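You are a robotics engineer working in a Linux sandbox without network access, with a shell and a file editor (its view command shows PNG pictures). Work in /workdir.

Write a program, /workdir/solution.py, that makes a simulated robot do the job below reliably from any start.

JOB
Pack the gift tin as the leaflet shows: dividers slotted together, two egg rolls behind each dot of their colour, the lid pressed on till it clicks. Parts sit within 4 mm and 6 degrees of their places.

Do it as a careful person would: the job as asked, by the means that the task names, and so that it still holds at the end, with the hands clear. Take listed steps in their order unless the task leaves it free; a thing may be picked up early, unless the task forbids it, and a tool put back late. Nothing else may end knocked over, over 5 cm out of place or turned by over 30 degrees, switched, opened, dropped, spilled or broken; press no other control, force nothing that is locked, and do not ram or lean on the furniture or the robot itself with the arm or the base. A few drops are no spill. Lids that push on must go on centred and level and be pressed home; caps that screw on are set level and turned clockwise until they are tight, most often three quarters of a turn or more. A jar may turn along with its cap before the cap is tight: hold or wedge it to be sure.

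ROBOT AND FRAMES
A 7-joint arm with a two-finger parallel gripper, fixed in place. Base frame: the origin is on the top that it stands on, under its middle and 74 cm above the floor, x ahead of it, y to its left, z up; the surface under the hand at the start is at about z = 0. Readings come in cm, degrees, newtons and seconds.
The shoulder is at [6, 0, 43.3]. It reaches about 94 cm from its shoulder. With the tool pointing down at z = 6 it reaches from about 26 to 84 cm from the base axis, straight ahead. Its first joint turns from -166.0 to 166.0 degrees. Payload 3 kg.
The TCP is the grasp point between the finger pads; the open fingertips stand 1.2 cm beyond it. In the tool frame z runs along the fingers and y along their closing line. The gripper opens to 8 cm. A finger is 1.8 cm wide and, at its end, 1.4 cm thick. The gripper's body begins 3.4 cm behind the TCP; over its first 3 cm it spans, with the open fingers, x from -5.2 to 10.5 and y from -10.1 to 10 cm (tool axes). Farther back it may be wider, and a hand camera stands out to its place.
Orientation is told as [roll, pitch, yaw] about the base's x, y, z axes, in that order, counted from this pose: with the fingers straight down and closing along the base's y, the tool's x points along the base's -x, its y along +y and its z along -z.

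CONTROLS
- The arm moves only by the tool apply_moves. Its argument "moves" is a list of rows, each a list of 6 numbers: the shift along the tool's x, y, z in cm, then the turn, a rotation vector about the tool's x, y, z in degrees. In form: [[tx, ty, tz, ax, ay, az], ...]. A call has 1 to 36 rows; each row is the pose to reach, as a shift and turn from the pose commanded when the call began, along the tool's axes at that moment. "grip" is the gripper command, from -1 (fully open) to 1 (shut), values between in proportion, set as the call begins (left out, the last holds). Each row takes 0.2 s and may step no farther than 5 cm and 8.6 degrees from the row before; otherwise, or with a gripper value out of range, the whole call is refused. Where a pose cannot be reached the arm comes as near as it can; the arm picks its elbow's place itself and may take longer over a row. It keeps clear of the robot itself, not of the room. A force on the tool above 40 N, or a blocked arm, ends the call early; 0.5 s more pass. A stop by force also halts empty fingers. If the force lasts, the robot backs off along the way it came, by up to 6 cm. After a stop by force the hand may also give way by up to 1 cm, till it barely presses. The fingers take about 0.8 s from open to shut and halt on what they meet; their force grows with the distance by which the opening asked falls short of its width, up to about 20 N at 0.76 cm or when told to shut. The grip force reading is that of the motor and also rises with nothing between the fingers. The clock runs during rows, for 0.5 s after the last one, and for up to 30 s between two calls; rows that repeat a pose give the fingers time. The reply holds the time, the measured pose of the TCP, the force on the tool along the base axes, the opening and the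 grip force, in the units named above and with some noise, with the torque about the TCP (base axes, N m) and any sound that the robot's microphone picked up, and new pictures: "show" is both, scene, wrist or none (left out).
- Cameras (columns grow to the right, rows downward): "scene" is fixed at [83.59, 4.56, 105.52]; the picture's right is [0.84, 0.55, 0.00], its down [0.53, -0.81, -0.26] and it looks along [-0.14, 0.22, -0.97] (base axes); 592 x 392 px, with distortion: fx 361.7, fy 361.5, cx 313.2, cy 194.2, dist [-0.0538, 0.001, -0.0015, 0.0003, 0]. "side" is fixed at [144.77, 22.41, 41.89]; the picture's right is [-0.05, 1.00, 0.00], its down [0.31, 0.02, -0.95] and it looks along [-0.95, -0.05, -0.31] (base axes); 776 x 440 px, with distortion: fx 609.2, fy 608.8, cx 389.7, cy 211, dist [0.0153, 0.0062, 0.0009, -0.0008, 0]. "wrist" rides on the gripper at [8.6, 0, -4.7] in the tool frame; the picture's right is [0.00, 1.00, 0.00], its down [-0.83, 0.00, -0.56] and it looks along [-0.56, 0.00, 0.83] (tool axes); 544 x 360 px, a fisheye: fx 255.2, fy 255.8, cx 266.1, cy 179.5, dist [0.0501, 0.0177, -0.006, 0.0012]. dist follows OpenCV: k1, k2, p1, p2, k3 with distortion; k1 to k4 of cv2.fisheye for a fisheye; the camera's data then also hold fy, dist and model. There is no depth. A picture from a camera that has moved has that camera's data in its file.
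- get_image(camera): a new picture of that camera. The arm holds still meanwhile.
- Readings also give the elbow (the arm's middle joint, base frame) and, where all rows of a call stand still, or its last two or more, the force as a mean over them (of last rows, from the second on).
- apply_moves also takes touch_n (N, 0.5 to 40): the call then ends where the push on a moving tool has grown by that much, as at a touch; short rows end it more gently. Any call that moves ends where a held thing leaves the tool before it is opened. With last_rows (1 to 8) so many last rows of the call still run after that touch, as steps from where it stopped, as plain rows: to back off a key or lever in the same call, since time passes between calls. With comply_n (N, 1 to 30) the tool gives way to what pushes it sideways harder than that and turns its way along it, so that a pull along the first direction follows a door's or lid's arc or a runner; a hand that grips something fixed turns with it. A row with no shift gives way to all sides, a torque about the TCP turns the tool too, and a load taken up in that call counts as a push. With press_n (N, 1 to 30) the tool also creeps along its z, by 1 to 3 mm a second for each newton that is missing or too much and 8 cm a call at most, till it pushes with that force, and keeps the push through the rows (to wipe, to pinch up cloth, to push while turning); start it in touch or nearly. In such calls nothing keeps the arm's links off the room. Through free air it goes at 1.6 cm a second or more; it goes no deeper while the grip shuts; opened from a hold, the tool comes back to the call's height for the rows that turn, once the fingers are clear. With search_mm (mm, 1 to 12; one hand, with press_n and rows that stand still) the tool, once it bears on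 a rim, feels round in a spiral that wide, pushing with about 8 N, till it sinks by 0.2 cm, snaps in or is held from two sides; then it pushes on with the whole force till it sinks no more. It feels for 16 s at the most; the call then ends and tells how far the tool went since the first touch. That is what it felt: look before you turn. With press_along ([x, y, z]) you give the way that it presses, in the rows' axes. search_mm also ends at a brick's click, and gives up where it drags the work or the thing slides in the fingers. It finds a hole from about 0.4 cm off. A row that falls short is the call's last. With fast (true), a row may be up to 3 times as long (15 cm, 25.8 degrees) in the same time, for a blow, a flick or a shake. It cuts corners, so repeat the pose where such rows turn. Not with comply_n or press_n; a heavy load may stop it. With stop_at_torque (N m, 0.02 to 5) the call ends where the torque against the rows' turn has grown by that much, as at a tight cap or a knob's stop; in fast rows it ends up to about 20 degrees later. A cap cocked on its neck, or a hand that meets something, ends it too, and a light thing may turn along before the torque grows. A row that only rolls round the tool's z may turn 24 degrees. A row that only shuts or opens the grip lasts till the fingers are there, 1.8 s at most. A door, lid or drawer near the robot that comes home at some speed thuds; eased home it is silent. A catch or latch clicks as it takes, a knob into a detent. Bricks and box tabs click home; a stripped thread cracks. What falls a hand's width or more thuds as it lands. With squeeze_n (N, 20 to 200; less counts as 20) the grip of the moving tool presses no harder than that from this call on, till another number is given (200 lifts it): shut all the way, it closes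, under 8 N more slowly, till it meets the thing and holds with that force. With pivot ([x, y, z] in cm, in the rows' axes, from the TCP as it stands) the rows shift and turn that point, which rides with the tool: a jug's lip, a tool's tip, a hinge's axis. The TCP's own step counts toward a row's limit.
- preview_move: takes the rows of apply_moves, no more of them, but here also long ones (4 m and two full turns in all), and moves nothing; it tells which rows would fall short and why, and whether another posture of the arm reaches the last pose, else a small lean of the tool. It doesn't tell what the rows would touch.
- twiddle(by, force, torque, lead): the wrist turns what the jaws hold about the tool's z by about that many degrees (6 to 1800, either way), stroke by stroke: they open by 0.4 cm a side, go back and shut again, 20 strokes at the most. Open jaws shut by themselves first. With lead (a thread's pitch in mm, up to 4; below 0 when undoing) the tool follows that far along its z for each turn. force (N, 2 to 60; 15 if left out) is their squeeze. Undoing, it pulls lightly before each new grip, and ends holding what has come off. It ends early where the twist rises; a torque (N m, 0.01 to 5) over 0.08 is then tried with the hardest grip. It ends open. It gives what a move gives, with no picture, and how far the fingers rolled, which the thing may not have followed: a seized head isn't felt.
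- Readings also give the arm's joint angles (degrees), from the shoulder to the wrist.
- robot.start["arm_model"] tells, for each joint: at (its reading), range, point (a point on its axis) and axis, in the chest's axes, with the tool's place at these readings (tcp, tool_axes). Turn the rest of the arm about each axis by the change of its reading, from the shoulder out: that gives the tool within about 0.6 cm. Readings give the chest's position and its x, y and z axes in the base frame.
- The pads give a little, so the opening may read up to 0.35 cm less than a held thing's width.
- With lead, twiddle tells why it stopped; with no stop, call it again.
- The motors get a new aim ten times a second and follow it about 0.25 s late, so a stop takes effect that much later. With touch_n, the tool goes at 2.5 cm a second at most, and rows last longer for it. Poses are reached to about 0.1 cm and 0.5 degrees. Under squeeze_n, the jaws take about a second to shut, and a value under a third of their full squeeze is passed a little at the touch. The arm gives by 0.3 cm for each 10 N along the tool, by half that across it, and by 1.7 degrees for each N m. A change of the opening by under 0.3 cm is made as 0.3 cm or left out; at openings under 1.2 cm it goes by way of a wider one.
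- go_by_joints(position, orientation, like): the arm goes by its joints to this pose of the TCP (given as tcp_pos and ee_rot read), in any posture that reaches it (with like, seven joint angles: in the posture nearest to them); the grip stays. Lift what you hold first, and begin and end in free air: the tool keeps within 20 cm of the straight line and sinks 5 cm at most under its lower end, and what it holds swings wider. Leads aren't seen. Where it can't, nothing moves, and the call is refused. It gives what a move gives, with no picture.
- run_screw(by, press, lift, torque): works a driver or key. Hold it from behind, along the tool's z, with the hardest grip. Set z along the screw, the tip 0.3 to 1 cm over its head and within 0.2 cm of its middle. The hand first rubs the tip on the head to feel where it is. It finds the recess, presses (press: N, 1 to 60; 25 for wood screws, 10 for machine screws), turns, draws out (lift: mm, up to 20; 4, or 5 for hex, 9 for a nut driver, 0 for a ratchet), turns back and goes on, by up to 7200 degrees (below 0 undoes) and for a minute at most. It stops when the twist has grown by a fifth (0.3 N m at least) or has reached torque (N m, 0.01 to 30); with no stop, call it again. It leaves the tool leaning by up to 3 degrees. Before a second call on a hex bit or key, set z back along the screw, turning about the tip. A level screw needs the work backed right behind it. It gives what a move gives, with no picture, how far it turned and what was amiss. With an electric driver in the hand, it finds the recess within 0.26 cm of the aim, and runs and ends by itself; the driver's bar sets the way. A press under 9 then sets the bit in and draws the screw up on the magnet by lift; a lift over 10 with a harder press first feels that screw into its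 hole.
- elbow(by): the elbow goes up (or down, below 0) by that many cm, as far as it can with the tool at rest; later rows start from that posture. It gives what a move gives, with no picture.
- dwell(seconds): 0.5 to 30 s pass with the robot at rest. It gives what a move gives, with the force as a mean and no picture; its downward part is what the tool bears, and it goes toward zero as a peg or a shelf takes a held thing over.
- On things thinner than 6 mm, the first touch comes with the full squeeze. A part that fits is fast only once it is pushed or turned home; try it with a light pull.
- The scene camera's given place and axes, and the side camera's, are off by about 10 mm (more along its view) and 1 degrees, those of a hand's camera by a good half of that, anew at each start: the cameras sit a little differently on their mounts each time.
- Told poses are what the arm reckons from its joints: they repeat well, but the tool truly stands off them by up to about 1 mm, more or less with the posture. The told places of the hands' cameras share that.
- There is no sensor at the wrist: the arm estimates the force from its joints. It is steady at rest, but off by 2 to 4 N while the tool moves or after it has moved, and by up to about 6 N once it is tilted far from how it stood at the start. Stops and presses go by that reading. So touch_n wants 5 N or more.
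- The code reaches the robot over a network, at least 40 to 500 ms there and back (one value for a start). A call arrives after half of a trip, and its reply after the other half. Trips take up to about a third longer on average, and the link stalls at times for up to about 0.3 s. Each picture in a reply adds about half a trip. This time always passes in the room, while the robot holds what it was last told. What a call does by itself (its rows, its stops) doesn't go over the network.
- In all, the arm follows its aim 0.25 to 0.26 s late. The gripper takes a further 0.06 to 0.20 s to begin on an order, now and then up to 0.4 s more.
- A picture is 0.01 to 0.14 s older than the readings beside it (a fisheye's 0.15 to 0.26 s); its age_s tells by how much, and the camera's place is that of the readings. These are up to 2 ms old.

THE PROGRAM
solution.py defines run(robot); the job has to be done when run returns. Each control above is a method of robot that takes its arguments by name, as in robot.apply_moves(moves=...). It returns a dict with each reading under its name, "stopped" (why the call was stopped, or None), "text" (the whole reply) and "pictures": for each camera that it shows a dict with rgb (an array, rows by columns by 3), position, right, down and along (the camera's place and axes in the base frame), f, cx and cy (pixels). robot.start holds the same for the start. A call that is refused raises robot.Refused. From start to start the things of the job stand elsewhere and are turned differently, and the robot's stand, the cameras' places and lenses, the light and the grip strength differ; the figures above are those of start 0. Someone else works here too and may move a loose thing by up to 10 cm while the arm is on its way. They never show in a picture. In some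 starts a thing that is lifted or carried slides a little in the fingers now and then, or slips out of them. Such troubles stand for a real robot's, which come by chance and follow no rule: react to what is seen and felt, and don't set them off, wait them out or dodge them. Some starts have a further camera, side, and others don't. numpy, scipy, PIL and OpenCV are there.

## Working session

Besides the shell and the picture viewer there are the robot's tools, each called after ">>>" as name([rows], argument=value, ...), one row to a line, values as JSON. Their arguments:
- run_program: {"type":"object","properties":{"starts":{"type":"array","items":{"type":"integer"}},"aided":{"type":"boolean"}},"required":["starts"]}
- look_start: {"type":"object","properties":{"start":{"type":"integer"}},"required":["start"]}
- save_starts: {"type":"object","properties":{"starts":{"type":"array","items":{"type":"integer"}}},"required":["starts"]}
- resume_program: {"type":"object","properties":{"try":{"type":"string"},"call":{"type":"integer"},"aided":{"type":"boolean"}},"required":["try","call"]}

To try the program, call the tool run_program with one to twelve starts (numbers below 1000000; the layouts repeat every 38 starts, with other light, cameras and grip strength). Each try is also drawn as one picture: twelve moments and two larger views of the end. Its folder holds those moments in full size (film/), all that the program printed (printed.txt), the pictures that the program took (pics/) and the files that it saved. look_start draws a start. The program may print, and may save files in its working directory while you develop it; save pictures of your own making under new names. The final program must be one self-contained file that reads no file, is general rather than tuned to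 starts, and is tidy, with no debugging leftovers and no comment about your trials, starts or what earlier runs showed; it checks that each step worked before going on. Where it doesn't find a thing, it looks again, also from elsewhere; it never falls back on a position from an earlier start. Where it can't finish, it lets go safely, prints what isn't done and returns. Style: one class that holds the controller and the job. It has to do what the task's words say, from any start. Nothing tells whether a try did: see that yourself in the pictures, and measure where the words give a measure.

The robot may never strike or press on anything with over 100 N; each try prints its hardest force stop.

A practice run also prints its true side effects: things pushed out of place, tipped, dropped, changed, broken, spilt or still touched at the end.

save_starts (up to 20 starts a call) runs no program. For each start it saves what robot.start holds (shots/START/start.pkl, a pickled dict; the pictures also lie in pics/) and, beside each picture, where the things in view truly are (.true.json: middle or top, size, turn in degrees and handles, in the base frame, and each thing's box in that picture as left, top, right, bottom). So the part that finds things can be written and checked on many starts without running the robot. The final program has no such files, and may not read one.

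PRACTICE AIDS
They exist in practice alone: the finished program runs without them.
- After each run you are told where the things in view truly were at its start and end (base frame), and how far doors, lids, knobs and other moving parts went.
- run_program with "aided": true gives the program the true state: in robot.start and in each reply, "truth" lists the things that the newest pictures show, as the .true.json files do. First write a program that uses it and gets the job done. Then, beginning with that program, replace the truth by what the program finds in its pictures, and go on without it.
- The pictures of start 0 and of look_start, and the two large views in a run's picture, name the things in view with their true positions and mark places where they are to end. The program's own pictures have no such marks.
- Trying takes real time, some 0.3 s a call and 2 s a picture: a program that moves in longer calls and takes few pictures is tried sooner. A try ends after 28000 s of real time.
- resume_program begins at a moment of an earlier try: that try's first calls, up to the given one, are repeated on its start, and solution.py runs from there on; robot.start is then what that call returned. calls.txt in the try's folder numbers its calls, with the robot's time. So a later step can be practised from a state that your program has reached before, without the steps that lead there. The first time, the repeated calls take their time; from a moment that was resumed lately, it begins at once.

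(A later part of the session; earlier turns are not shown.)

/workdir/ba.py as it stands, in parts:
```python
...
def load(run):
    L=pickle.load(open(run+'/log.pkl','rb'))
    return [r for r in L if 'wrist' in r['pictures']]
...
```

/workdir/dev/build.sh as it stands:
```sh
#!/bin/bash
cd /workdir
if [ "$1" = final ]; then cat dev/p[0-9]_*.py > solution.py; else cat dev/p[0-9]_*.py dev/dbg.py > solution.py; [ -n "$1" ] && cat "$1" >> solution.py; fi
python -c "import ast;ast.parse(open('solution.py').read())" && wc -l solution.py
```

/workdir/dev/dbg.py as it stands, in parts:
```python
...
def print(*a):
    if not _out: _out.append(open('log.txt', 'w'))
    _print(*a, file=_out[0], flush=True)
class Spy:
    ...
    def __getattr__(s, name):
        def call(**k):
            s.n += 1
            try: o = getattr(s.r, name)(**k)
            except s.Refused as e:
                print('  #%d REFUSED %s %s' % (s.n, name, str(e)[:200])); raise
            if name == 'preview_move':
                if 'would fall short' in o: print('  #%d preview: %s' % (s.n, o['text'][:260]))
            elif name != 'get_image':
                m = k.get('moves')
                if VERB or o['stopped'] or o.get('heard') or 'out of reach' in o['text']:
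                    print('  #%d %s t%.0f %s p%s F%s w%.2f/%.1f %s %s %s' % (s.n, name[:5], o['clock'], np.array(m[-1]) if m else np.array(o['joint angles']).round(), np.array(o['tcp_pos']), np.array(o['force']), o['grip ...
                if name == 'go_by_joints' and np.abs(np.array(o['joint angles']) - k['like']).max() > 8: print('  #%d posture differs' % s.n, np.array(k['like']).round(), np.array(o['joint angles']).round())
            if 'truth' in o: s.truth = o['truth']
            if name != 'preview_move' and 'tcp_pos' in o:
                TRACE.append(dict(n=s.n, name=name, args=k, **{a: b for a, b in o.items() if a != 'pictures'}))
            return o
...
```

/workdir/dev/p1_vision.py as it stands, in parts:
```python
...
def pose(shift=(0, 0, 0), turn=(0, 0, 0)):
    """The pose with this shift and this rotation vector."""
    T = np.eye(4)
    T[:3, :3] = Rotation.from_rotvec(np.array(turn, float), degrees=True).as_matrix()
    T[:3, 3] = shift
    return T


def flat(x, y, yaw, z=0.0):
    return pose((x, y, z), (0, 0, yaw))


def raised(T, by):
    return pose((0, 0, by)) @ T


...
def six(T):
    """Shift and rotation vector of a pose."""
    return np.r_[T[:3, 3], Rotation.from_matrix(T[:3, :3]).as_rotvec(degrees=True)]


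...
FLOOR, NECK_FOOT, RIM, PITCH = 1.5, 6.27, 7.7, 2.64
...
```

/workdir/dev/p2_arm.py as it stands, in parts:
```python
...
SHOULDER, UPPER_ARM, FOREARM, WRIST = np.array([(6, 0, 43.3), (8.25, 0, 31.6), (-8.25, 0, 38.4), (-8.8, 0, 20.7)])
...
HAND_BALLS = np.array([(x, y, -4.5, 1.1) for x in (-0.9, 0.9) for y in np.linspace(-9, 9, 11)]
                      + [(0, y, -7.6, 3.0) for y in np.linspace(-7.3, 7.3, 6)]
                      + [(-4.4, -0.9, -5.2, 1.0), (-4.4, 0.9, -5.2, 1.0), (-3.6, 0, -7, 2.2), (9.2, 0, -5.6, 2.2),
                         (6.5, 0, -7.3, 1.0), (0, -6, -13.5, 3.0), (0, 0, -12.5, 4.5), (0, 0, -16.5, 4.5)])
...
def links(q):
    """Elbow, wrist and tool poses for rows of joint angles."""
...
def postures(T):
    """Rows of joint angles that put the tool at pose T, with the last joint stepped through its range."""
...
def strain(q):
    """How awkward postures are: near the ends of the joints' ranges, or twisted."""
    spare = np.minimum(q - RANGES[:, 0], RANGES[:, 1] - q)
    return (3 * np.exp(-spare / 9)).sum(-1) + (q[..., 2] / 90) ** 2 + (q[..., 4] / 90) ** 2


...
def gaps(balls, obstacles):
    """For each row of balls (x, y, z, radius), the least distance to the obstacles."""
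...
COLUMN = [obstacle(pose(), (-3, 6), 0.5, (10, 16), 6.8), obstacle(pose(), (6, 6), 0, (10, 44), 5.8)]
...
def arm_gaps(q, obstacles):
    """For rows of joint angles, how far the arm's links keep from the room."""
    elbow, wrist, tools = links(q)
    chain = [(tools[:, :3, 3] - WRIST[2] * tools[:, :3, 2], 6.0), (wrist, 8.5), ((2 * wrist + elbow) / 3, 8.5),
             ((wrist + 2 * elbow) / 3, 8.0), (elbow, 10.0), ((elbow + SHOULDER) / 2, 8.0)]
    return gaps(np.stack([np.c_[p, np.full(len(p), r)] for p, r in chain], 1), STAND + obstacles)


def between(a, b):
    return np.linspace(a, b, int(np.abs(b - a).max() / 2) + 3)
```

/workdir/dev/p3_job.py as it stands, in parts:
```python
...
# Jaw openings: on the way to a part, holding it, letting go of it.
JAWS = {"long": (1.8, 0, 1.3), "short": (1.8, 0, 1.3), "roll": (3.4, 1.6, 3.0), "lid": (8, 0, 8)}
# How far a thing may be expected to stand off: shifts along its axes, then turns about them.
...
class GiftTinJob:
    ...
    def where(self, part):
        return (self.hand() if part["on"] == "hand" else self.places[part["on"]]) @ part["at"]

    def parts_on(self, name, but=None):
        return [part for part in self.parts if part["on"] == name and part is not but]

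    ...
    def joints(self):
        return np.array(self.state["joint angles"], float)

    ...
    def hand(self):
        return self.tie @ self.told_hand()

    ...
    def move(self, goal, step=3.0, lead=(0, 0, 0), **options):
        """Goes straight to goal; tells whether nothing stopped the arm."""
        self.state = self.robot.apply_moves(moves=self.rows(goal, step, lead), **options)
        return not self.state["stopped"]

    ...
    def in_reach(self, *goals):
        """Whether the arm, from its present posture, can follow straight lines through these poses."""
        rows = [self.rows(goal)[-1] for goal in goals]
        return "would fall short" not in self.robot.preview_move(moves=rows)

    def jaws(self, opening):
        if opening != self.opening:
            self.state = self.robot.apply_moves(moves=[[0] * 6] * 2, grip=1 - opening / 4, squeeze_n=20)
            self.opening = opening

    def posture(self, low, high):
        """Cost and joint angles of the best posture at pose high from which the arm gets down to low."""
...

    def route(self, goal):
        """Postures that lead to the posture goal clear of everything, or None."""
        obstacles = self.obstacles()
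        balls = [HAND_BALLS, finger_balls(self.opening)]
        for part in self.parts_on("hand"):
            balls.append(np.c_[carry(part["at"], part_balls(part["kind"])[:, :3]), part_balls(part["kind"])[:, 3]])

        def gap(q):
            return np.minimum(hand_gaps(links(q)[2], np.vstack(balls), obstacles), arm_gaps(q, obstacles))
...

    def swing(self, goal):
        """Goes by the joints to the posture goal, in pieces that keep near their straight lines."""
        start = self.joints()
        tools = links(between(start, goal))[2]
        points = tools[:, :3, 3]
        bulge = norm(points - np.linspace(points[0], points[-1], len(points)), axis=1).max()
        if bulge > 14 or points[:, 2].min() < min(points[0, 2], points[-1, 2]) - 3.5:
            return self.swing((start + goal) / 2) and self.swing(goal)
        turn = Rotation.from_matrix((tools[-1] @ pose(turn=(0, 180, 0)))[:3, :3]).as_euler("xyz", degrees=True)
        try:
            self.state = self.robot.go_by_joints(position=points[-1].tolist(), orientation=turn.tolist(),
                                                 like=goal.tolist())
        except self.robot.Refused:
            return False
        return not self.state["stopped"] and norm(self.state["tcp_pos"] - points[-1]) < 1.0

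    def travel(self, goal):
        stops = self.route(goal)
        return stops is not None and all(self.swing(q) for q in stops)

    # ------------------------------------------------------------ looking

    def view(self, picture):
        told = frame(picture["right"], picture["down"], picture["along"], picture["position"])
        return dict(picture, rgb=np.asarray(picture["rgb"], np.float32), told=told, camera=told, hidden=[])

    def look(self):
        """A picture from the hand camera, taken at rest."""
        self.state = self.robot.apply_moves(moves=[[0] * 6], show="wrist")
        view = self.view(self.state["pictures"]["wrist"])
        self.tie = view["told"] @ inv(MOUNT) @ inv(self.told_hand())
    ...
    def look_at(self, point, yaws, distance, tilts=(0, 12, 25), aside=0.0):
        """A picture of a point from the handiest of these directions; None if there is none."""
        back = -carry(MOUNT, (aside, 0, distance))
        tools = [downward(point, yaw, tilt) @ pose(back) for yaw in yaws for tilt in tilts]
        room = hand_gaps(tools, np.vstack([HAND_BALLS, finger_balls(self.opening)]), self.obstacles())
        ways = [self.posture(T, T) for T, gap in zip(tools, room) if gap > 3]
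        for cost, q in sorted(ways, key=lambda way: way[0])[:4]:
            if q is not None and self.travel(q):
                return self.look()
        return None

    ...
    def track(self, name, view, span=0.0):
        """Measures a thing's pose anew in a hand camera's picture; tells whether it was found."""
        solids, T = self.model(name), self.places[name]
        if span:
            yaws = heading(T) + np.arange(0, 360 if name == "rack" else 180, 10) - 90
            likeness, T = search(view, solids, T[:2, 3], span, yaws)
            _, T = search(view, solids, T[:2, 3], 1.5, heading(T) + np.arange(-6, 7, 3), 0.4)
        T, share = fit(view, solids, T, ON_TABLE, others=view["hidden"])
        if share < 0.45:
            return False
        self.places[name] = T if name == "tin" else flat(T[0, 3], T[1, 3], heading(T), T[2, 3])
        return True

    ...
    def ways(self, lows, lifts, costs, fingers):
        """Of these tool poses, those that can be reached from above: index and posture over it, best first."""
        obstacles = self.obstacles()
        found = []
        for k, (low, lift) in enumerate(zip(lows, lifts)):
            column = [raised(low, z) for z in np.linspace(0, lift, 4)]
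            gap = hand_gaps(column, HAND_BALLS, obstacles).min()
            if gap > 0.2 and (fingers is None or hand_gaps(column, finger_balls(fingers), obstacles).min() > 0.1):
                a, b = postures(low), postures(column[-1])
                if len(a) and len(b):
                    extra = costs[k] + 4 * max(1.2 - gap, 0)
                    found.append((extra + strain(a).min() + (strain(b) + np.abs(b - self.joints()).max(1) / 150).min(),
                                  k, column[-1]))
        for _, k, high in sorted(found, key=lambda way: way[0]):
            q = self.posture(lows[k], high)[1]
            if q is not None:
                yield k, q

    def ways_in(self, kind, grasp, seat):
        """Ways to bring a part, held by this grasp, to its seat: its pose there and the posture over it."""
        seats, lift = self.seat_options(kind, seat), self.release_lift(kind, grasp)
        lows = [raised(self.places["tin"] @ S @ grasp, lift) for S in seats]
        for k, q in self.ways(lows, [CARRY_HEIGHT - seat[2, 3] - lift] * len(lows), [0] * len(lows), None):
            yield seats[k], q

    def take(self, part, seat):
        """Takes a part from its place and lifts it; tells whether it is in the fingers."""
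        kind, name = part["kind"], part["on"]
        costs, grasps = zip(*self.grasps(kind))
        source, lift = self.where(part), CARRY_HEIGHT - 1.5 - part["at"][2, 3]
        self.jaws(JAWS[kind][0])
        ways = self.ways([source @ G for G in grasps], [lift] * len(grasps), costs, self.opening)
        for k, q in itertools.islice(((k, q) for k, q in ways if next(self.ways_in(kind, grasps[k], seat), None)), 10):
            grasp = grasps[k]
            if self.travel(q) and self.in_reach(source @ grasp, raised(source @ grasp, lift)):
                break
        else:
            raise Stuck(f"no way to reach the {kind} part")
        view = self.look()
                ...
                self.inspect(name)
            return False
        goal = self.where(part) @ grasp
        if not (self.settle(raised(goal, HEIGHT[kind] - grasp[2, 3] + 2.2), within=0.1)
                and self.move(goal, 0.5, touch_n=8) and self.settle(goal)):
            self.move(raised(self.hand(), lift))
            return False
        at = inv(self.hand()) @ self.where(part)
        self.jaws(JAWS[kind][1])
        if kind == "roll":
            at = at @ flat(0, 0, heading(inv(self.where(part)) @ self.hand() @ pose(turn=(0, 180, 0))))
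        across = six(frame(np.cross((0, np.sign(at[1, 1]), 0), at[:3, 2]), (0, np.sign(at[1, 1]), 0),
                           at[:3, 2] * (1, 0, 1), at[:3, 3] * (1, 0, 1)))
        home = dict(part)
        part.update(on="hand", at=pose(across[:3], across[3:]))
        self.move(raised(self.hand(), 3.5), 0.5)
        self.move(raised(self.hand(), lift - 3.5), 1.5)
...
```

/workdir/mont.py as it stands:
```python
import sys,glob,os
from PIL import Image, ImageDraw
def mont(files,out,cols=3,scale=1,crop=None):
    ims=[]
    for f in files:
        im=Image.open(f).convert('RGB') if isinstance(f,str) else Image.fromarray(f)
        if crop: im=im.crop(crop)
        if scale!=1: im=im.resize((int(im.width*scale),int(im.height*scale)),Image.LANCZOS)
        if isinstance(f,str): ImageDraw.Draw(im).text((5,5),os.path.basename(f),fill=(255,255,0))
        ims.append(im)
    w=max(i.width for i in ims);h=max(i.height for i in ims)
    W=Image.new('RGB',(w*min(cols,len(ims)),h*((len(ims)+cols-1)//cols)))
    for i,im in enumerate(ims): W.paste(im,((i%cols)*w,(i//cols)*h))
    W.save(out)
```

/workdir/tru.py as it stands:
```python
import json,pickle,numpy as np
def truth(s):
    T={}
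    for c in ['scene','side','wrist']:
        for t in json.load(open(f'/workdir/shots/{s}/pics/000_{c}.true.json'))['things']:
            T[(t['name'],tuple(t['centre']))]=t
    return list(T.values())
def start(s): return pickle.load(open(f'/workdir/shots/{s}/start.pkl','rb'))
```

>>> run_program(starts=[24], aided=true)

```text
start 24: the program ran to its end; ended at 361 s after 129 calls; force stops 0; side effects: none; picture: runs/018_start24/film.png
truly, at the start (base frame, cm): long divider middle [24.2, 19.9, 5.1], turned 6.0 degrees; short divider middle [18.8, 10.8, 5.1], turned 96.0 degrees; short divider middle [23.0, 11.3, 5.1], turned 96.0 degrees; short divider middle [27.2, 11.7, 5.1], turned 96.0 degrees; short divider middle [31.4, 12.2, 5.1], turned 96.0 degrees; plain egg roll middle [72.5, 22.7, 5.1], turned -76.0 degrees; plain egg roll middle [69.3, 16.4, 5.1], turned -29.0 degrees; cocoa egg roll middle [82.7, 19.7, 5.1], turned 18.0 degrees; cocoa egg roll middle [63.6, 20.6, 5.1], turned 65.0 degrees; green tea egg roll middle [64.9, 15.3, 5.1], turned 112.0 degrees; green tea egg roll middle [77.0, 23.8, 5.1], turned 159.0 degrees; strawberry egg roll middle [73.8, 17.5, 5.1], turned -154.0 degrees; strawberry egg roll middle [81.5, 24.9, 5.1], turned -107.0 degrees; black sesame egg roll middle [68.1, 21.7, 5.1], turned -60.0 degrees; black sesame egg roll middle [78.3, 18.6, 5.1], turned -13.0 degrees; gift tin lid middle [26.4, 32.3, 2.2], turned -18.0 degrees
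truly, at the end (base frame, cm): long divider middle [24.2, 19.9, 5.1], turned 6.0 degrees; short divider middle [18.8, 10.8, 5.1], turned 96.0 degrees; short divider middle [23.0, 11.3, 5.1], turned 96.0 degrees; short divider middle [27.2, 11.7, 5.1], turned 96.0 degrees; short divider middle [31.4, 12.2, 5.1], turned 96.0 degrees; plain egg roll middle [72.5, 22.7, 5.1], turned -76.0 degrees; plain egg roll middle [69.3, 16.4, 5.1], turned -29.0 degrees; cocoa egg roll middle [82.7, 19.7, 5.1], turned 18.0 degrees; cocoa egg roll middle [63.6, 20.6, 5.1], turned 65.0 degrees; green tea egg roll middle [64.9, 15.3, 5.1], turned 112.0 degrees; green tea egg roll middle [77.0, 23.8, 5.1], turned 159.0 degrees; strawberry egg roll middle [73.8, 17.5, 5.1], turned -154.0 degrees; strawberry egg roll middle [81.5, 24.9, 5.1], turned -107.0 degrees; black sesame egg roll middle [68.1, 21.7, 5.1], turned -60.0 degrees; black sesame egg roll middle [78.3, 18.6, 5.1], turned -13.0 degrees; gift tin lid middle [26.4, 32.3, 2.2], turned -18.0 degrees
```

```bash
cd /workdir; cat > dev/r1.py <<'EOF'
from util import *
import glob
d=sorted(glob.glob('/workdir/runs/*'))[-1]; R=pickle.load(open(d+'/rec.pkl','rb')); print(d,len(R))
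def feats(a,b):
    p=between(a,b); e,w,T=links(p); P=T[:,:3,3]
    u=P[-1]-P[0]; t=np.clip((P-P[0])@u/(u@u+1e-9),0,1); bul=norm(P-P[0]-t[:,None]*u,axis=1).max()
    sink=min(P[0,2],P[-1,2])-P[:,2].min()
    mid=HAND_BALLS[:,:3]@T[:,:3,:3].transpose(0,2,1)+T[:,None,:3,3]
    col=gaps(np.concatenate([mid,np.tile(HAND_BALLS[:,3:],(len(T),1,1))],2),COLUMN).min()
    return bul,sink,col,np.abs(b-a).max()
for tag,a,b,r,txt in R:
    f=feats(a,b)
    if (r is None and f[0]<18 and f[1]<4.5) or (r is not None and txt): print(tag[:1],'REF' if r is None else 'STOP',a.round().astype(int),b.round().astype(int),np.round(f,1))
ok=np.array([feats(a,b) for tag,a,b,r,txt in R if r is not None]); print('ok',len(ok),ok.min(0),ok.max(0))
EOF
cd dev && timeout 100 python r1.py | head -70
```

```text
/workdir/runs/018_start24 127
w STOP [-16  12  36 151 157 -31  -8] [  19    2   35  165 -147  -19 -137] [ 33.6   0.    3.2 304.7]
w STOP [ 16   8  44 169 -39 -13 -32] [   2   -3   36  171 -134  -16   43] [ 1.8  0.   3.1 95.4]
w REF [ 13   8  46 169 -42 -12 -30] [ -35   33   77  172 -160   13  -89] [  3.    0.4   6.6 118.7]
s REF [ 13   8  46 169 -42 -12 -30] [  5  12  51 169 -61  -8 -40] [ 0.1  0.  15.1 19.8]
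s REF [114 -11 -46 166 113 -22 -34] [138 -16 -68 165 143 -25 -35] [ 0.4  0.   3.4 30.2]
s REF [   4    8  -49  162 -124  -22 -129] [  31    6  -79  162 -154  -30 -170] [ 0.3  0.   4.2 41.2]
w REF [-137  -13   60  164 -152  -25 -150] [-61  52  87 170 -85  52 -95] [16.8  1.8  4.1 77. ]
s REF [-107    8   66  166 -132    0 -128] [ -99   19   73  167 -118   13 -123] [ 0.5  0.   9.3 13.5]
s REF [ -28  -18   49  161 -118  -13   36] [ -26  -25   61  167 -149  -23   31] [ 1.5  0.   4.2 31. ]
w REF [ -82    7   47  151   11   25 -105] [ -14   31   87  169  -74   32 -155] [17.7  1.8 16.2 84.7]
s REF [ -37   24   74  163  -47   30 -138] [ -26   27   81  166  -60   31 -147] [ 0.5  0.  18.1 13.1]
w REF [-123    2   45  167 -145  -16   52] [  23   15  -82  167 -125  -19   25] [  3.1   1.1   2.4 146.4]
s REF [ -53    8  -15  167 -136  -17   39] [ -25   11  -40  167 -132  -18   34] [ 0.2  0.   2.4 27.6]
s REF [  88    2  -70  161  128    4 -159] [ 120   -4  -94  172  157   -9 -188] [ 0.6  0.   1.8 32.3]
w REF [ -58  -14   43  164   20   28 -129] [ -64  -23   35  171 -154  -30  -38] [  5.6   0.    3.7 174.1]
s REF [ -63  -21   36  170 -126  -20  -52] [ -64  -23   35  171 -154  -30  -38] [ 0.5  0.2  3.7 28. ]
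w REF [-22  12  24 143 -10  57   1] [ 77 -12 -53 158 161 -31 -59] [ 13.9   0.    5.9 171. ]
s REF [ 62  -8 -41 156 131 -16 -47] [ 77 -12 -53 158 161 -31 -59] [ 0.7  0.2  5.9 30. ]
w REF [ 90   7  -4 164 132 -13 -49] [ 16 -39 -52 172 151 -16 -23] [ 7.5  0.   4.4 74.3]
s REF [ 42 -25 -36 170 141 -15 -26] [ 28 -32 -44 170 148 -15 -27] [ 0.1  0.   4.7 14. ]
w REF [ 61  -5 -23 159  19  23 -89] [  61  -44  -71  171  -63   47 -101] [ 3.7  0.  16.1 82.3]
s REF [  60  -36  -61  169  -48   42 -100] [  61  -44  -71  171  -63   47 -101] [ 0.1  0.  16.1 15.3]
ok 103 [ 0.04  0.    1.7  12.16] [ 40.21   6.74  37.73 317.03]
```

```bash
cd /workdir/dev && cat > r2.py <<'EOF'
from util import *
R=pickle.load(open('/workdir/runs/018_start24/rec.pkl','rb'))
def f(q):
    e,w,T=links(q); fl=T[0,:3,3]-20.7*T[0,:3,2]; w=w[0]
    return np.r_[norm((w-SHOULDER)[:2]),w[2],norm((fl-SHOULDER)[:2]),fl[2],norm((T[0,:2,3]-SHOULDER[:2])),T[0,2,3], w[0],w[1]]
rows=[(r is None,b,r) for tag,a,b,r,txt in R if (r is None and tag=='step') or (r is not None and not txt)]
rows.sort(key=lambda x:min(f(x[1])[0],f(x[1])[2]))
for ref,b,r in rows[:75]: print('REF' if ref else 'ok ',b.round().astype(int),f(b).round(1), '' if ref else int(np.abs(r-b).max()))
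EOF
timeout 100 python r2.py; python - <<'EOF'
import pickle
s=pickle.load(open('/workdir/shots/0/start.pkl','rb'))
for j in s['arm_model']['joints'] if isinstance(s['arm_model'],dict) and 'joints' in s['arm_model'] else [s['arm_model']]: print(j)
EOF
```

```text
REF [ 120   -4  -94  172  157   -9 -188] [22.  38.  14.2 38.  14.2 17.3 25.5 10. ] 
REF [ -64  -23   35  171 -154  -30  -38] [ 22.8  45.7  15.3  45.7  15.3  25.   25.8 -11.4] 
REF [ 28 -32 -44 170 148 -15 -27] [23.  47.8 16.4 44.3 22.9 25.4 28.2 -6. ] 
ok  [-16 -19 -33 166 160 -31  25] [ 25.4  46.5  17.2  46.5  17.2  25.8  22.8 -19. ] 1
ok  [ 41 -24 -36 169 145 -15 -32] [23.9 47.  17.5 44.2 23.6 24.7 29.8  2.2] 5
ok  [-46   6  69 167 150 -23  -2] [24.9 38.5 17.8 40.  15.5 19.6 28.7 10.4] 2
REF [ -26  -25   61  167 -149  -23   31] [25.4 45.  18.2 43.4 19.9 23.2 27.1 14.2] 
ok  [-121    2   43  167 -146  -16   52] [ 25.2  39.   18.5  39.9  19.5  19.5  11.5 -24.5] 2
ok  [ 53 -16 -28 168 142 -14 -36] [24.8 45.4 18.6 43.7 24.1 23.7 28.4 10.7] 3
ok  [ -99    4   24  167 -142  -16   47] [ 24.8  37.8  18.7  39.3  19.2  19.   12.6 -24. ] 2
ok  [ -74    6    3  167 -139  -17   43] [ 24.6  36.7  18.8  38.4  18.6  18.2  13.8 -23.3] 5
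ok  [ -50    9  -19  167 -135  -17   38] [ 24.3  35.9  19.   37.7  18.   17.4  14.7 -22.7] 3
ok  [-141  -15   62  165 -148  -26 -155] [ 26.4  43.3  19.2  43.3  19.2  22.6  10.9 -26. ] 4
REF [ -25   11  -40  167 -132  -18   34] [ 24.3  35.9  19.3  37.3  17.8  16.9  15.6 -22.3] 
ok  [ -63  -21   37  170 -125  -21  -53] [ 23.5  45.6  19.3  44.7  24.9  24.8  26.9 -10.8] 1
REF [138 -16 -68 165 143 -25 -35] [26.1 42.5 19.4 42.5 19.4 21.8 14.5 24.7] 
ok  [ -90  -16   35  167 -134  -22  -77] [ 25.1  44.9  19.5  44.5  23.6  24.3  20.  -20.7] 2
ok  [-110  -13   71  164 -148  -23    4] [ 26.9  42.2  19.7  42.2  19.7  21.5  26.7 -17.1] 1
ok  [-107   -7   34  165 -145  -28 -134] [ 26.6  42.8  19.7  44.1  20.2  23.8  13.7 -25.5] 3
ok  [ 65  -9 -20 166 139 -14 -40] [25.7 43.2 19.7 42.5 24.3 22.3 23.9 18.4] 1
ok  [ 150  -17  -51  163  154  -30 -164] [27.5 45.7 19.8 45.7 19.8 25.   1.7 27.2] 1
ok  [-124   -2   64  165 -141  -12 -141] [ 26.1  40.4  19.9  40.1  22.7  19.6  18.9 -22.6] 3
ok  [  56  -20  -75  167  133  -27 -131] [25.5 41.9 19.9 41.9 19.9 21.2 30.3 -7.5] 4
REF [  31    6  -79  162 -154  -30 -170] [ 28.   40.5  20.5  42.3  17.6  22.   24.3 -21.2] 
ok  [  25  -26   71  165 -135  -24 -170] [26.4 44.1 20.7 42.6 22.3 22.2  4.  26.3] 3
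ok  [ 78  -1 -12 165 135 -13 -45] [26.3 40.4 20.7 40.7 24.  20.4 16.7 24. ] 2
ok  [-111    8   69  166 -129    1 -132] [ 25.2  38.3  21.1  38.1  25.8  17.9  24.9 -16.6] 4
ok  [ 99   8 -15 162 141 -13 -59] [27.7 37.5 21.5 38.3 23.2 17.9  8.9 27.5] 11
REF [ 77 -12 -53 158 161 -31 -59] [30.2 46.2 21.9 46.2 21.9 25.5 33.6 12.2] 
ok  [ 102   14  -51  160 -143  -27 -188] [28.7 37.4 22.1 39.2 18.9 19.  24.4 22. ] 4
ok  [-126  -58   78  172   72   90   -2] [ 22.4  44.3  26.7  39.9  20.9  22.   19.3 -18. ] 2
ok  [-105  -19   76  160 -141  -30   52] [ 29.1  43.9  22.4  43.9  22.4  23.2  31.5 -14. ] 2
ok  [-20 -25 -54 172 -42  31  -5] [ 22.5  44.1  29.9  44.1  29.9  23.4  12.9 -21.4] 0
REF [  5  12  51 169 -61  -8 -40] [22.8 35.7 28.2 38.4 32.6 18.7 17.8 19.4] 
REF [  61  -44  -71  171  -63   47 -101] [22.8 44.6 28.7 44.6 28.7 23.9 28.7 -2.6] 
ok  [ -26   13   53  159  142  -17 -125] [29.5 38.1 22.8 38.1 22.8 17.4 32.2 13.5] 1
REF [ -99   19   73  167 -118   13 -123] [24.4 37.2 22.9 37.2 28.1 17.1 28.7 -8.9] 
ok  [117 -12 -49 166 112 -23 -34] [25.8 43.1 23.  44.  28.6 24.2 15.4 24.1] 3
ok  [   5  -18   86  159 -139  -28   28] [29.5 42.7 23.2 42.7 23.2 22.   6.  29.5] 3
ok  [ 20 -20 -32 170 -22  29  40] [23.2 45.5 31.6 45.5 31.6 24.8 28.8 -4.5] 3
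ok  [ 127    7  -54  161 -129  -20   52] [28.2 39.3 23.2 40.2 25.  19.8 14.5 26.9] 8
ok  [ -9  18  79 160 133 -24  -8] [28.9 40.1 23.3 40.1 23.3 19.4 14.8 27.6] 2
ok  [ -53   14   77  158  143  -23 -164] [30.2 40.8 23.4 40.8 23.4 20.1 33.4 12.8] 1
ok  [   7    9  -52  162 -123  -23 -129] [ 27.8  38.4  23.7  39.9  25.1  19.7  25.4 -20. ] 2
ok  [ 61 -37 -63 169 -49  43 -99] [23.8 46.1 30.6 46.1 30.2 25.4 29.8 -0.4] 1
ok  [ 124  -15  -79  156  150  -30 -179] [31.3 44.6 23.8 44.6 23.8 23.9 28.3 22. ] 6
ok  [ 34   4  27 168 -11 -14 -31] [23.9 37.5 31.9 40.9 39.8 21.8 17.5 21. ] 5
ok  [-62 -20  38 169 -96 -11 -68] [ 24.2  45.6  24.5  44.8  33.   26.2  28.  -10.2] 1
ok  [  94    2  -77  161  128    4 -159] [28.4 40.9 24.5 38.9 31.5 19.5 33.1  8.4] 6
ok  [ 55   0   8 168  20 -16 -32] [24.5 39.2 31.9 43.3 41.6 25.  17.3 21.8] 20
ok  [ -17   16   94  155  146  -30 -119] [31.7 44.  24.6 44.  24.6 23.3 13.4 30.8] 5
ok  [ 61 -31 -55 167 -35  39 -97] [24.8 47.1 32.5 47.1 32.  26.4 30.7  2.6] 1
ok  [ 70 -12 -43 168 -48  49 -20] [24.9 43.1 31.3 39.  26.4 21.1 28.1 11.6] 1
ok  [-61 -18  39 167 -67  -1 -84] [24.9 45.5 29.3 45.6 37.9 27.5 29.1 -9.5] 0
ok  [ -29  -18   50  161 -120  -13   38] [28.5 47.2 25.1 44.9 33.  26.  32.5 10.5] 2
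ok  [ 76  -4 -11 167  51 -18 -32] [25.1 41.  30.1 45.1 40.6 27.5 16.8 22.7] 2
ok  [ 96  -8 -30 167  82 -21 -33] [25.5 42.5 26.9 45.3 36.2 27.  16.1 23.4] 5
REF [ -26   27   81  166  -60   31 -147] [25.5 38.2 31.5 37.7 29.3 17.1 18.9 22. ] 
ok  [-60 -17  40 166 -38   9 -99] [25.6 45.5 32.9 46.3 39.4 27.7 30.1 -8.7] 1
ok  [  33    8   -2  151 -162  -30 -149] [33.9 40.6 25.7 42.2 23.3 21.9 35.1 17.5] 3
ok  [ 61 -24 -47 165 -22  35 -95] [25.9 47.5 34.3 47.5 33.9 26.9 31.2  6.1] 1
ok  [-15  11  35 151 158 -31  -8] [34.1 39.8 26.2 41.3 23.3 21.  38.2 11.4] 0
ok  [ 60  -8 -40 155 133 -16 -49] [31.6 46.8 26.2 45.4 33.4 26.  35.6 10.8] 1
ok  [ -59  -16   42  165   -9   19 -114] [26.3 45.4 35.  46.4 38.1 26.4 31.2 -7.8] 0
ok  [  32   -7    7  165    1   32 -182] [26.4 43.1 35.  41.6 31.4 21.2 26.4 16.7] 1
ok  [  35   19  -70  153 -137  -27  -17] [ 33.   40.7  26.6  40.7  26.6  20.   32.7 -19.3] 0
ok  [ 54  -4  10 164  81  28  40] [26.6 41.8 30.2 38.4 33.7 20.5 17.4 24.1] 3
ok  [-40  15   3 161 -61 -10 -48] [ 26.8  33.9  31.9  35.8  35.8  15.6  27.3 -16.3] 0
ok  [-64  18  30 161 -30  -3  -8] [ 26.9  33.7  34.9  35.3  37.8  15.1  28.8 -14.2] 0
ok  [ 61 -18 -39 163  -8  31 -93] [27.1 47.1 35.8 47.2 35.8 26.6 31.2  9.9] 1
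ok  [ -61  -15   47  164   23   29 -131] [27.1 45.3 35.5 45.3 35.5 24.6 32.3 -6.7] 3
ok  [ -37   23   74  163  -46   30 -138] [27.1 37.9 34.1 36.9 30.6 16.5 26.7 17.5] 1
ok  [ 59  -5  -5 164  -1  21  -5] [27.2 42.7 36.  42.7 36.  22.  21.8 22.1] 1
ok  [ 52 -10  11 163  36  50  28] [27.2 45.  34.5 41.2 29.3 23.2 18.3 24.3] 1
ok  [-17  12 -25 161 -92 -17 -89] [ 27.3  35.8  27.9  37.6  31.6  17.4  26.3 -18.3] 0
{'at': [21.04, -5.53, -25.53, 136.98, -3.16, 48.07, -2.28], 'range': [[-164.0, 164.0], [-99.0, 99.0], [-164.0, 164.0], [6.0, 174.0], [-164.0, 164.0], [-33.0, 179.0], [-209.0, 119.0]], 'point': [[6.0, 0.0, 0.0], [6.0, 0.0, 0.0], [3.16, -1.09, 31.46], [11.35, -1.75, 32.17], [45.38, -3.55, 12.63], [45.38, -3.55, 12.63], [54.17, -3.89, 1.93]], 'axis': [[0.0, 0.0, 1.0], [-0.3591, 0.9333, 0.0], [-0.0899, -0.0346, 0.9954], [0.0764, 0.9962, 0.0415], [0.7432, -0.0292, -0.6684], [0.0397, 0.9992, 0.0005], [-0.0002, 0.0005, -1.0]], 'slides': [False, False, False, False, False, False, False], 'tcp': [54.17, -3.89, -8.07], 'tool_axes': [[-1.0, -0.0001, 0.0002], [-0.0001, 1.0, 0.0005], [-0.0002, 0.0005, -1.0]]}
```

```bash
cd /workdir/dev && cat > r3.py <<'EOF'
from util import *
class R: pass
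def restore(run,n):
    L=[r for r in pickle.load(open('/workdir/runs/'+run+'/log.pkl','rb')) if r['n']<=n][-1]
    T=[r for r in pickle.load(open('/workdir/runs/'+run+'/trace.pkl','rb')) if r['n']<=n][-1]
    r=R(); r.start=T; j=GiftTinJob(r); j.places=L['places']; j.parts=L['parts']; j.lens=L['lens']; j.dots=L['dots']; j.opening=0; return j
if __name__=='__main__':
  for run,n,kind in (('008_start30',94,'short'),('008_start24',96,'short'),('008_start1',129,'short'),('008_start27',30,'long')):
    j=restore(run,n); P=min([p for p in j.parts if p['kind']==kind],key=lambda p:norm((j.where(p)-j.hand())[:2,3]))
    at=inv(j.hand())@raised(j.where(P),9.8); P.update(on='hand',at=at)
    print(run,j.joints().round(),six(j.places['tin']))
    k=len(j.parts_on('tin'))-1
    for S,q in j.ways_in(kind,inv(at),flat((k-1.5)*PITCH,0,90,FLOOR) if kind=='short' else flat(0,0,0,FLOOR)):
        st=j.route(q); print('  goal',q.round(), 'route',None if st is None else [s.round().tolist() for s in st[:-1]])
        if st is not None:
            path=between(j.joints(),st[0]); e,w,T=links(path); print(np.c_[path,T[:,:3,3],np.degrees(np.arccos(-T[:,2,2]))][::max(1,len(path)//6)].round())
EOF
timeout 100 python r3.py
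```

```text
008_start30 [ 14.  10.  36. 162. 148. -21.  -3.] [48.06 21.66 -0.07  0.18  0.08 -0.05]
  goal [ 23.  15.   4. 142.  24.  21. -86.] route [[15.0, 6.0, 10.0, 143.0, 17.0, 29.0, -80.0]]
[[ 14.  10.  36. 162. 148. -21.  -3.  22.   9.  18.  10.]
 [ 14.   9.  32. 159. 126. -13. -16.  30.  13.  18.   8.]
 [ 14.   8.  28. 156. 105.  -5. -28.  37.  17.  19.  16.]
 [ 15.   8.  23. 153.  83.   3. -41.  43.  20.  21.  21.]
 [ 15.   7.  19. 149.  62.  11. -54.  46.  23.  23.  22.]
 [ 15.   6.  15. 146.  41.  20. -66.  48.  23.  24.  19.]
 [ 15.   6.  11. 143.  19.  28. -79.  49.  22.  25.  11.]]
  goal [ 91.  33. -58. 135.  33.  37.  97.] route None
008_start24 [ 23.  12.  30. 159. 145. -22. -10.] [48.17 21.67 -0.03 -0.12  0.12 -0.15]
  goal [ 26.  15.   1. 142.  24.  21. -86.] route [[23.0, 6.0, 2.0, 143.0, 18.0, 29.0, -80.0]]
[[ 23.  12.  30. 159. 145. -22. -10.  23.  11.  18.  10.]
 [ 23.  11.  25. 156. 124. -14. -22.  32.  15.  18.  10.]
 [ 23.  10.  21. 153. 102.  -5. -34.  39.  19.  19.  17.]
 [ 23.   9.  16. 151.  81.   4. -46.  44.  22.  21.  22.]
 [ 23.   8.  11. 148.  59.  12. -57.  47.  24.  23.  22.]
 [ 23.   7.   7. 145.  38.  21. -69.  48.  24.  24.  18.]]
  goal [ 90.  33. -58. 135.  34.  38.  97.] route None
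008_start1 [ 39.  12.  31. 159. 145. -22.  -7.] [48.   21.77 -0.07  0.1  -0.13  0.13]
  goal [ 23.  17.   2. 137.  23.  22. -86.] route []
[[ 39.  12.  31. 159. 145. -22.  -7.  19.  16.  18.  10.]
 [ 37.  13.  27. 155. 126. -15. -20.  26.  20.  17.   8.]
 [ 34.  13.  22. 152. 106.  -8. -32.  33.  24.  17.  13.]
 [ 31.  14.  18. 149.  87.  -1. -45.  39.  26.  18.  18.]
 [ 29.  15.  13. 145.  67.   6. -57.  44.  27.  19.  20.]
 [ 26.  16.   8. 142.  48.  13. -70.  48.  26.  19.  18.]
 [ 23.  17.   4. 138.  28.  20. -82.  51.  23.  19.  12.]]
  goal [ 85.  34. -55. 131.  32.  38.  97.] route [[95.0, 29.0, -67.0, 132.0, 25.0, 44.0, 100.0]]
[[ 39.  12.  31. 159. 145. -22.  -7.  19.  16.  18.  10.]
 [ 48.  14.  15. 154. 126. -12.  10.  26.  21.  16.   7.]
 [ 58.  17.  -1. 150. 106.  -1.  28.  33.  25.  15.  13.]
 [ 67.  20. -17. 145.  86.  10.  45.  39.  28.  15.  15.]
 [ 76.  23. -33. 141.  67.  21.  63.  44.  28.  17.  13.]
 [ 85.  26. -49. 136.  47.  32.  81.  48.  27.  20.   5.]
 [ 94.  28. -65. 132.  27.  43.  98.  52.  22.  25.   8.]]
008_start27 [  4.   8.  11. 156.  -6.  16. -27.] [  30.98   -7.01    0.     -0.     -0.   -135.02]
  goal [  34.   15.  -59.  152. -146.  -24. -101.] route []
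[[   4.    8.   11.  156.   -6.   16.  -27.   44.   11.   18.    0.]
 [   9.    9.   -1.  155.  -30.    9.  -40.   47.    9.   18.    9.]
 [  14.   10.  -13.  155.  -54.    3.  -52.   47.    7.   19.   14.]
 [  19.   11.  -24.  154.  -77.   -4.  -65.   46.    5.   19.   16.]
 [  24.   13.  -36.  154. -101.  -11.  -77.   42.    2.   18.   14.]
 [  29.   14.  -48.  153. -125.  -17.  -90.   37.   -2.   19.    9.]]
  goal [  36.   15.  -61.  153. -146.  -23.   79.] route []
[[   4.    8.   11.  156.   -6.   16.  -27.   44.   11.   18.    0.]
 [   9.    9.   -1.  155.  -30.    9.   -9.   47.    9.   18.    9.]
 [  15.   10.  -13.  155.  -54.    3.    9.   47.    6.   19.   14.]
 [  20.   12.  -25.  154.  -77.   -4.   27.   46.    4.   18.   16.]
 [  25.   13.  -38.  154. -101.  -11.   45.   42.    2.   18.   14.]
 [  31.   14.  -50.  153. -124.  -17.   63.   37.   -2.   18.    8.]]
```

```bash
cd /workdir && python - <<'EOF'
import re
s=open('dev/p2_arm.py').read()
s=s.replace('''    return (3 * np.exp(-spare / 9)).sum(-1) + (q[..., 2] / 90) ** 2 + (q[..., 4] / 90) ** 2
''','''    folded = np.maximum(q[..., 3] - 163, 0) / 3
    return (3 * np.exp(-spare / 9)).sum(-1) + folded + (q[..., 2] / 90) ** 2 + (q[..., 4] / 90) ** 2
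''')
open('dev/p2_arm.py','w').write(s)
s=open('dev/p3_job.py').read()
def sub(a,b,new):
    global s
    i=s.index(a); j=s.index(b,i); s=s[:i]+new+s[j:]
sub('    def jaws(self','    def route(','''    def jaws(self, *openings):
        for opening in openings:
            if opening != self.opening:
                self.state = self.robot.apply_moves(moves=[[0] * 6] * 2, grip=1 - opening / 4)
                self.opening = opening

    def stances(self, low, high):
        """Costs and joint angles of unlike postures at pose high from which the arm gets down to low."""
        a, b = postures(low), postures(high)
        if len(a) == 0 or len(b) == 0:
            return []
        change = np.abs(b[:, None] - a).max(2)
        cost = (strain(a) + (change / 50) ** 2).min(1) + strain(b) + np.abs(b - self.joints()).max(1) / 150
        obstacles = self.obstacles()
        cost[np.minimum(arm_gaps(b, obstacles), arm_gaps(a, obstacles)[change.argmin(1)]) < 1.0] = np.inf
        found = []
        while len(found) < 3 and np.isfinite(cost.min()):
            k = cost.argmin()
            found.append((cost[k] + len(found), b[k]))
            cost[np.abs(b - b[k]).max(1) < 30] = np.inf
        return found

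''')
sub('    def swing(self','    def travel(','''    def swing(self, goal):
        """Goes by the joints to the posture goal, in pieces short enough for the robot to accept."""
        share = 1.0
        for _ in range(24):
            path = between(self.joints(), self.joints() + share * (goal - self.joints()))
            tools = links(path)[2]
            points = tools[:, :3, 3]
            bulge = norm(points - np.linspace(points[0], points[-1], len(points)), axis=1).max()
            if bulge > 14 or points[:, 2].min() < min(points[0, 2], points[-1, 2]) - 3.5:
                share /= 2
                continue
            turn = Rotation.from_matrix((tools[-1] @ pose(turn=(0, 180, 0)))[:3, :3]).as_euler("xyz", degrees=True)
            try:
                self.state = self.robot.go_by_joints(position=points[-1].tolist(), orientation=turn.tolist(),
                                                     like=path[-1].tolist())
            except self.robot.Refused:
                if np.abs(path[-1] - path[0]).max() > 20:
                    share /= 2
                    continue
                if share < 1 or not self.in_reach(tools[-1]):
                    return False
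                self.move(tools[-1])
            if self.state["stopped"] or norm(self.state["tcp_pos"] - points[-1]) > 1.0:
                return False
            if share == 1:
                return True
            share = min(2 * share, 1.0)
        return False

''')
s=s.replace('''        ways = [self.posture(T, T) for T, gap in zip(tools, room) if gap > 3]
        for cost, q in sorted(ways, key=lambda way: way[0])[:4]:
            if q is not None and self.travel(q):''','''        ways = [way for T, gap in zip(tools, room) if gap > 3 for way in self.stances(T, T)]
        for cost, q in sorted(ways, key=lambda way: way[0])[:4]:
            if self.travel(q):''')
s=s.replace('''        for _, k, high in sorted(found, key=lambda way: way[0]):
            q = self.posture(lows[k], high)[1]
            if q is not None:
                yield k, q
''','''        spare = []
        for _, k, high in sorted(found, key=lambda way: way[0]):
            stances = [(k, q) for _, q in self.stances(lows[k], high)]
            yield from stances[:1]
            spare += stances[1:]
        yield from spare
''')
s=s.replace('''JAWS = {"long": (1.8, 0, 1.3), "short": (1.8, 0, 1.3), "roll": (3.4, 1.6, 3.0), "lid": (8, 0, 8)}''',
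'''JAWS = {"long": ([1.8], [0], 1.3), "short": ([1.8], [0], 1.3), "lid": ([8], [0], 8),
        "roll": ([0, 3.4], [2.04, 2.4, 1.949], 3.0)}''')
s=s.replace("self.jaws(JAWS[kind][0])","self.jaws(*JAWS[kind][0])").replace("self.jaws(JAWS[kind][1])","self.jaws(*JAWS[kind][1])")
s=s.replace("if share < 0.45:\n            return False","if share < 0.38:\n            return False")
open('dev/p3_job.py','w').write(s)
s=open('dev/dbg.py').read()
s=s.replace("print('  #%d REFUSED %s %s' % (s.n, name, str(e)[:200])); raise","print('  #%d REFUSED %s %s' % (s.n, name, str(e)[:30]), np.array(TRACE[-1]['joint angles']).round() if TRACE else '', np.round(k.get('like', 0))); raise")
open('dev/dbg.py','w').write(s)
EOF
dev/build.sh
```

```text
1132 solution.py
```

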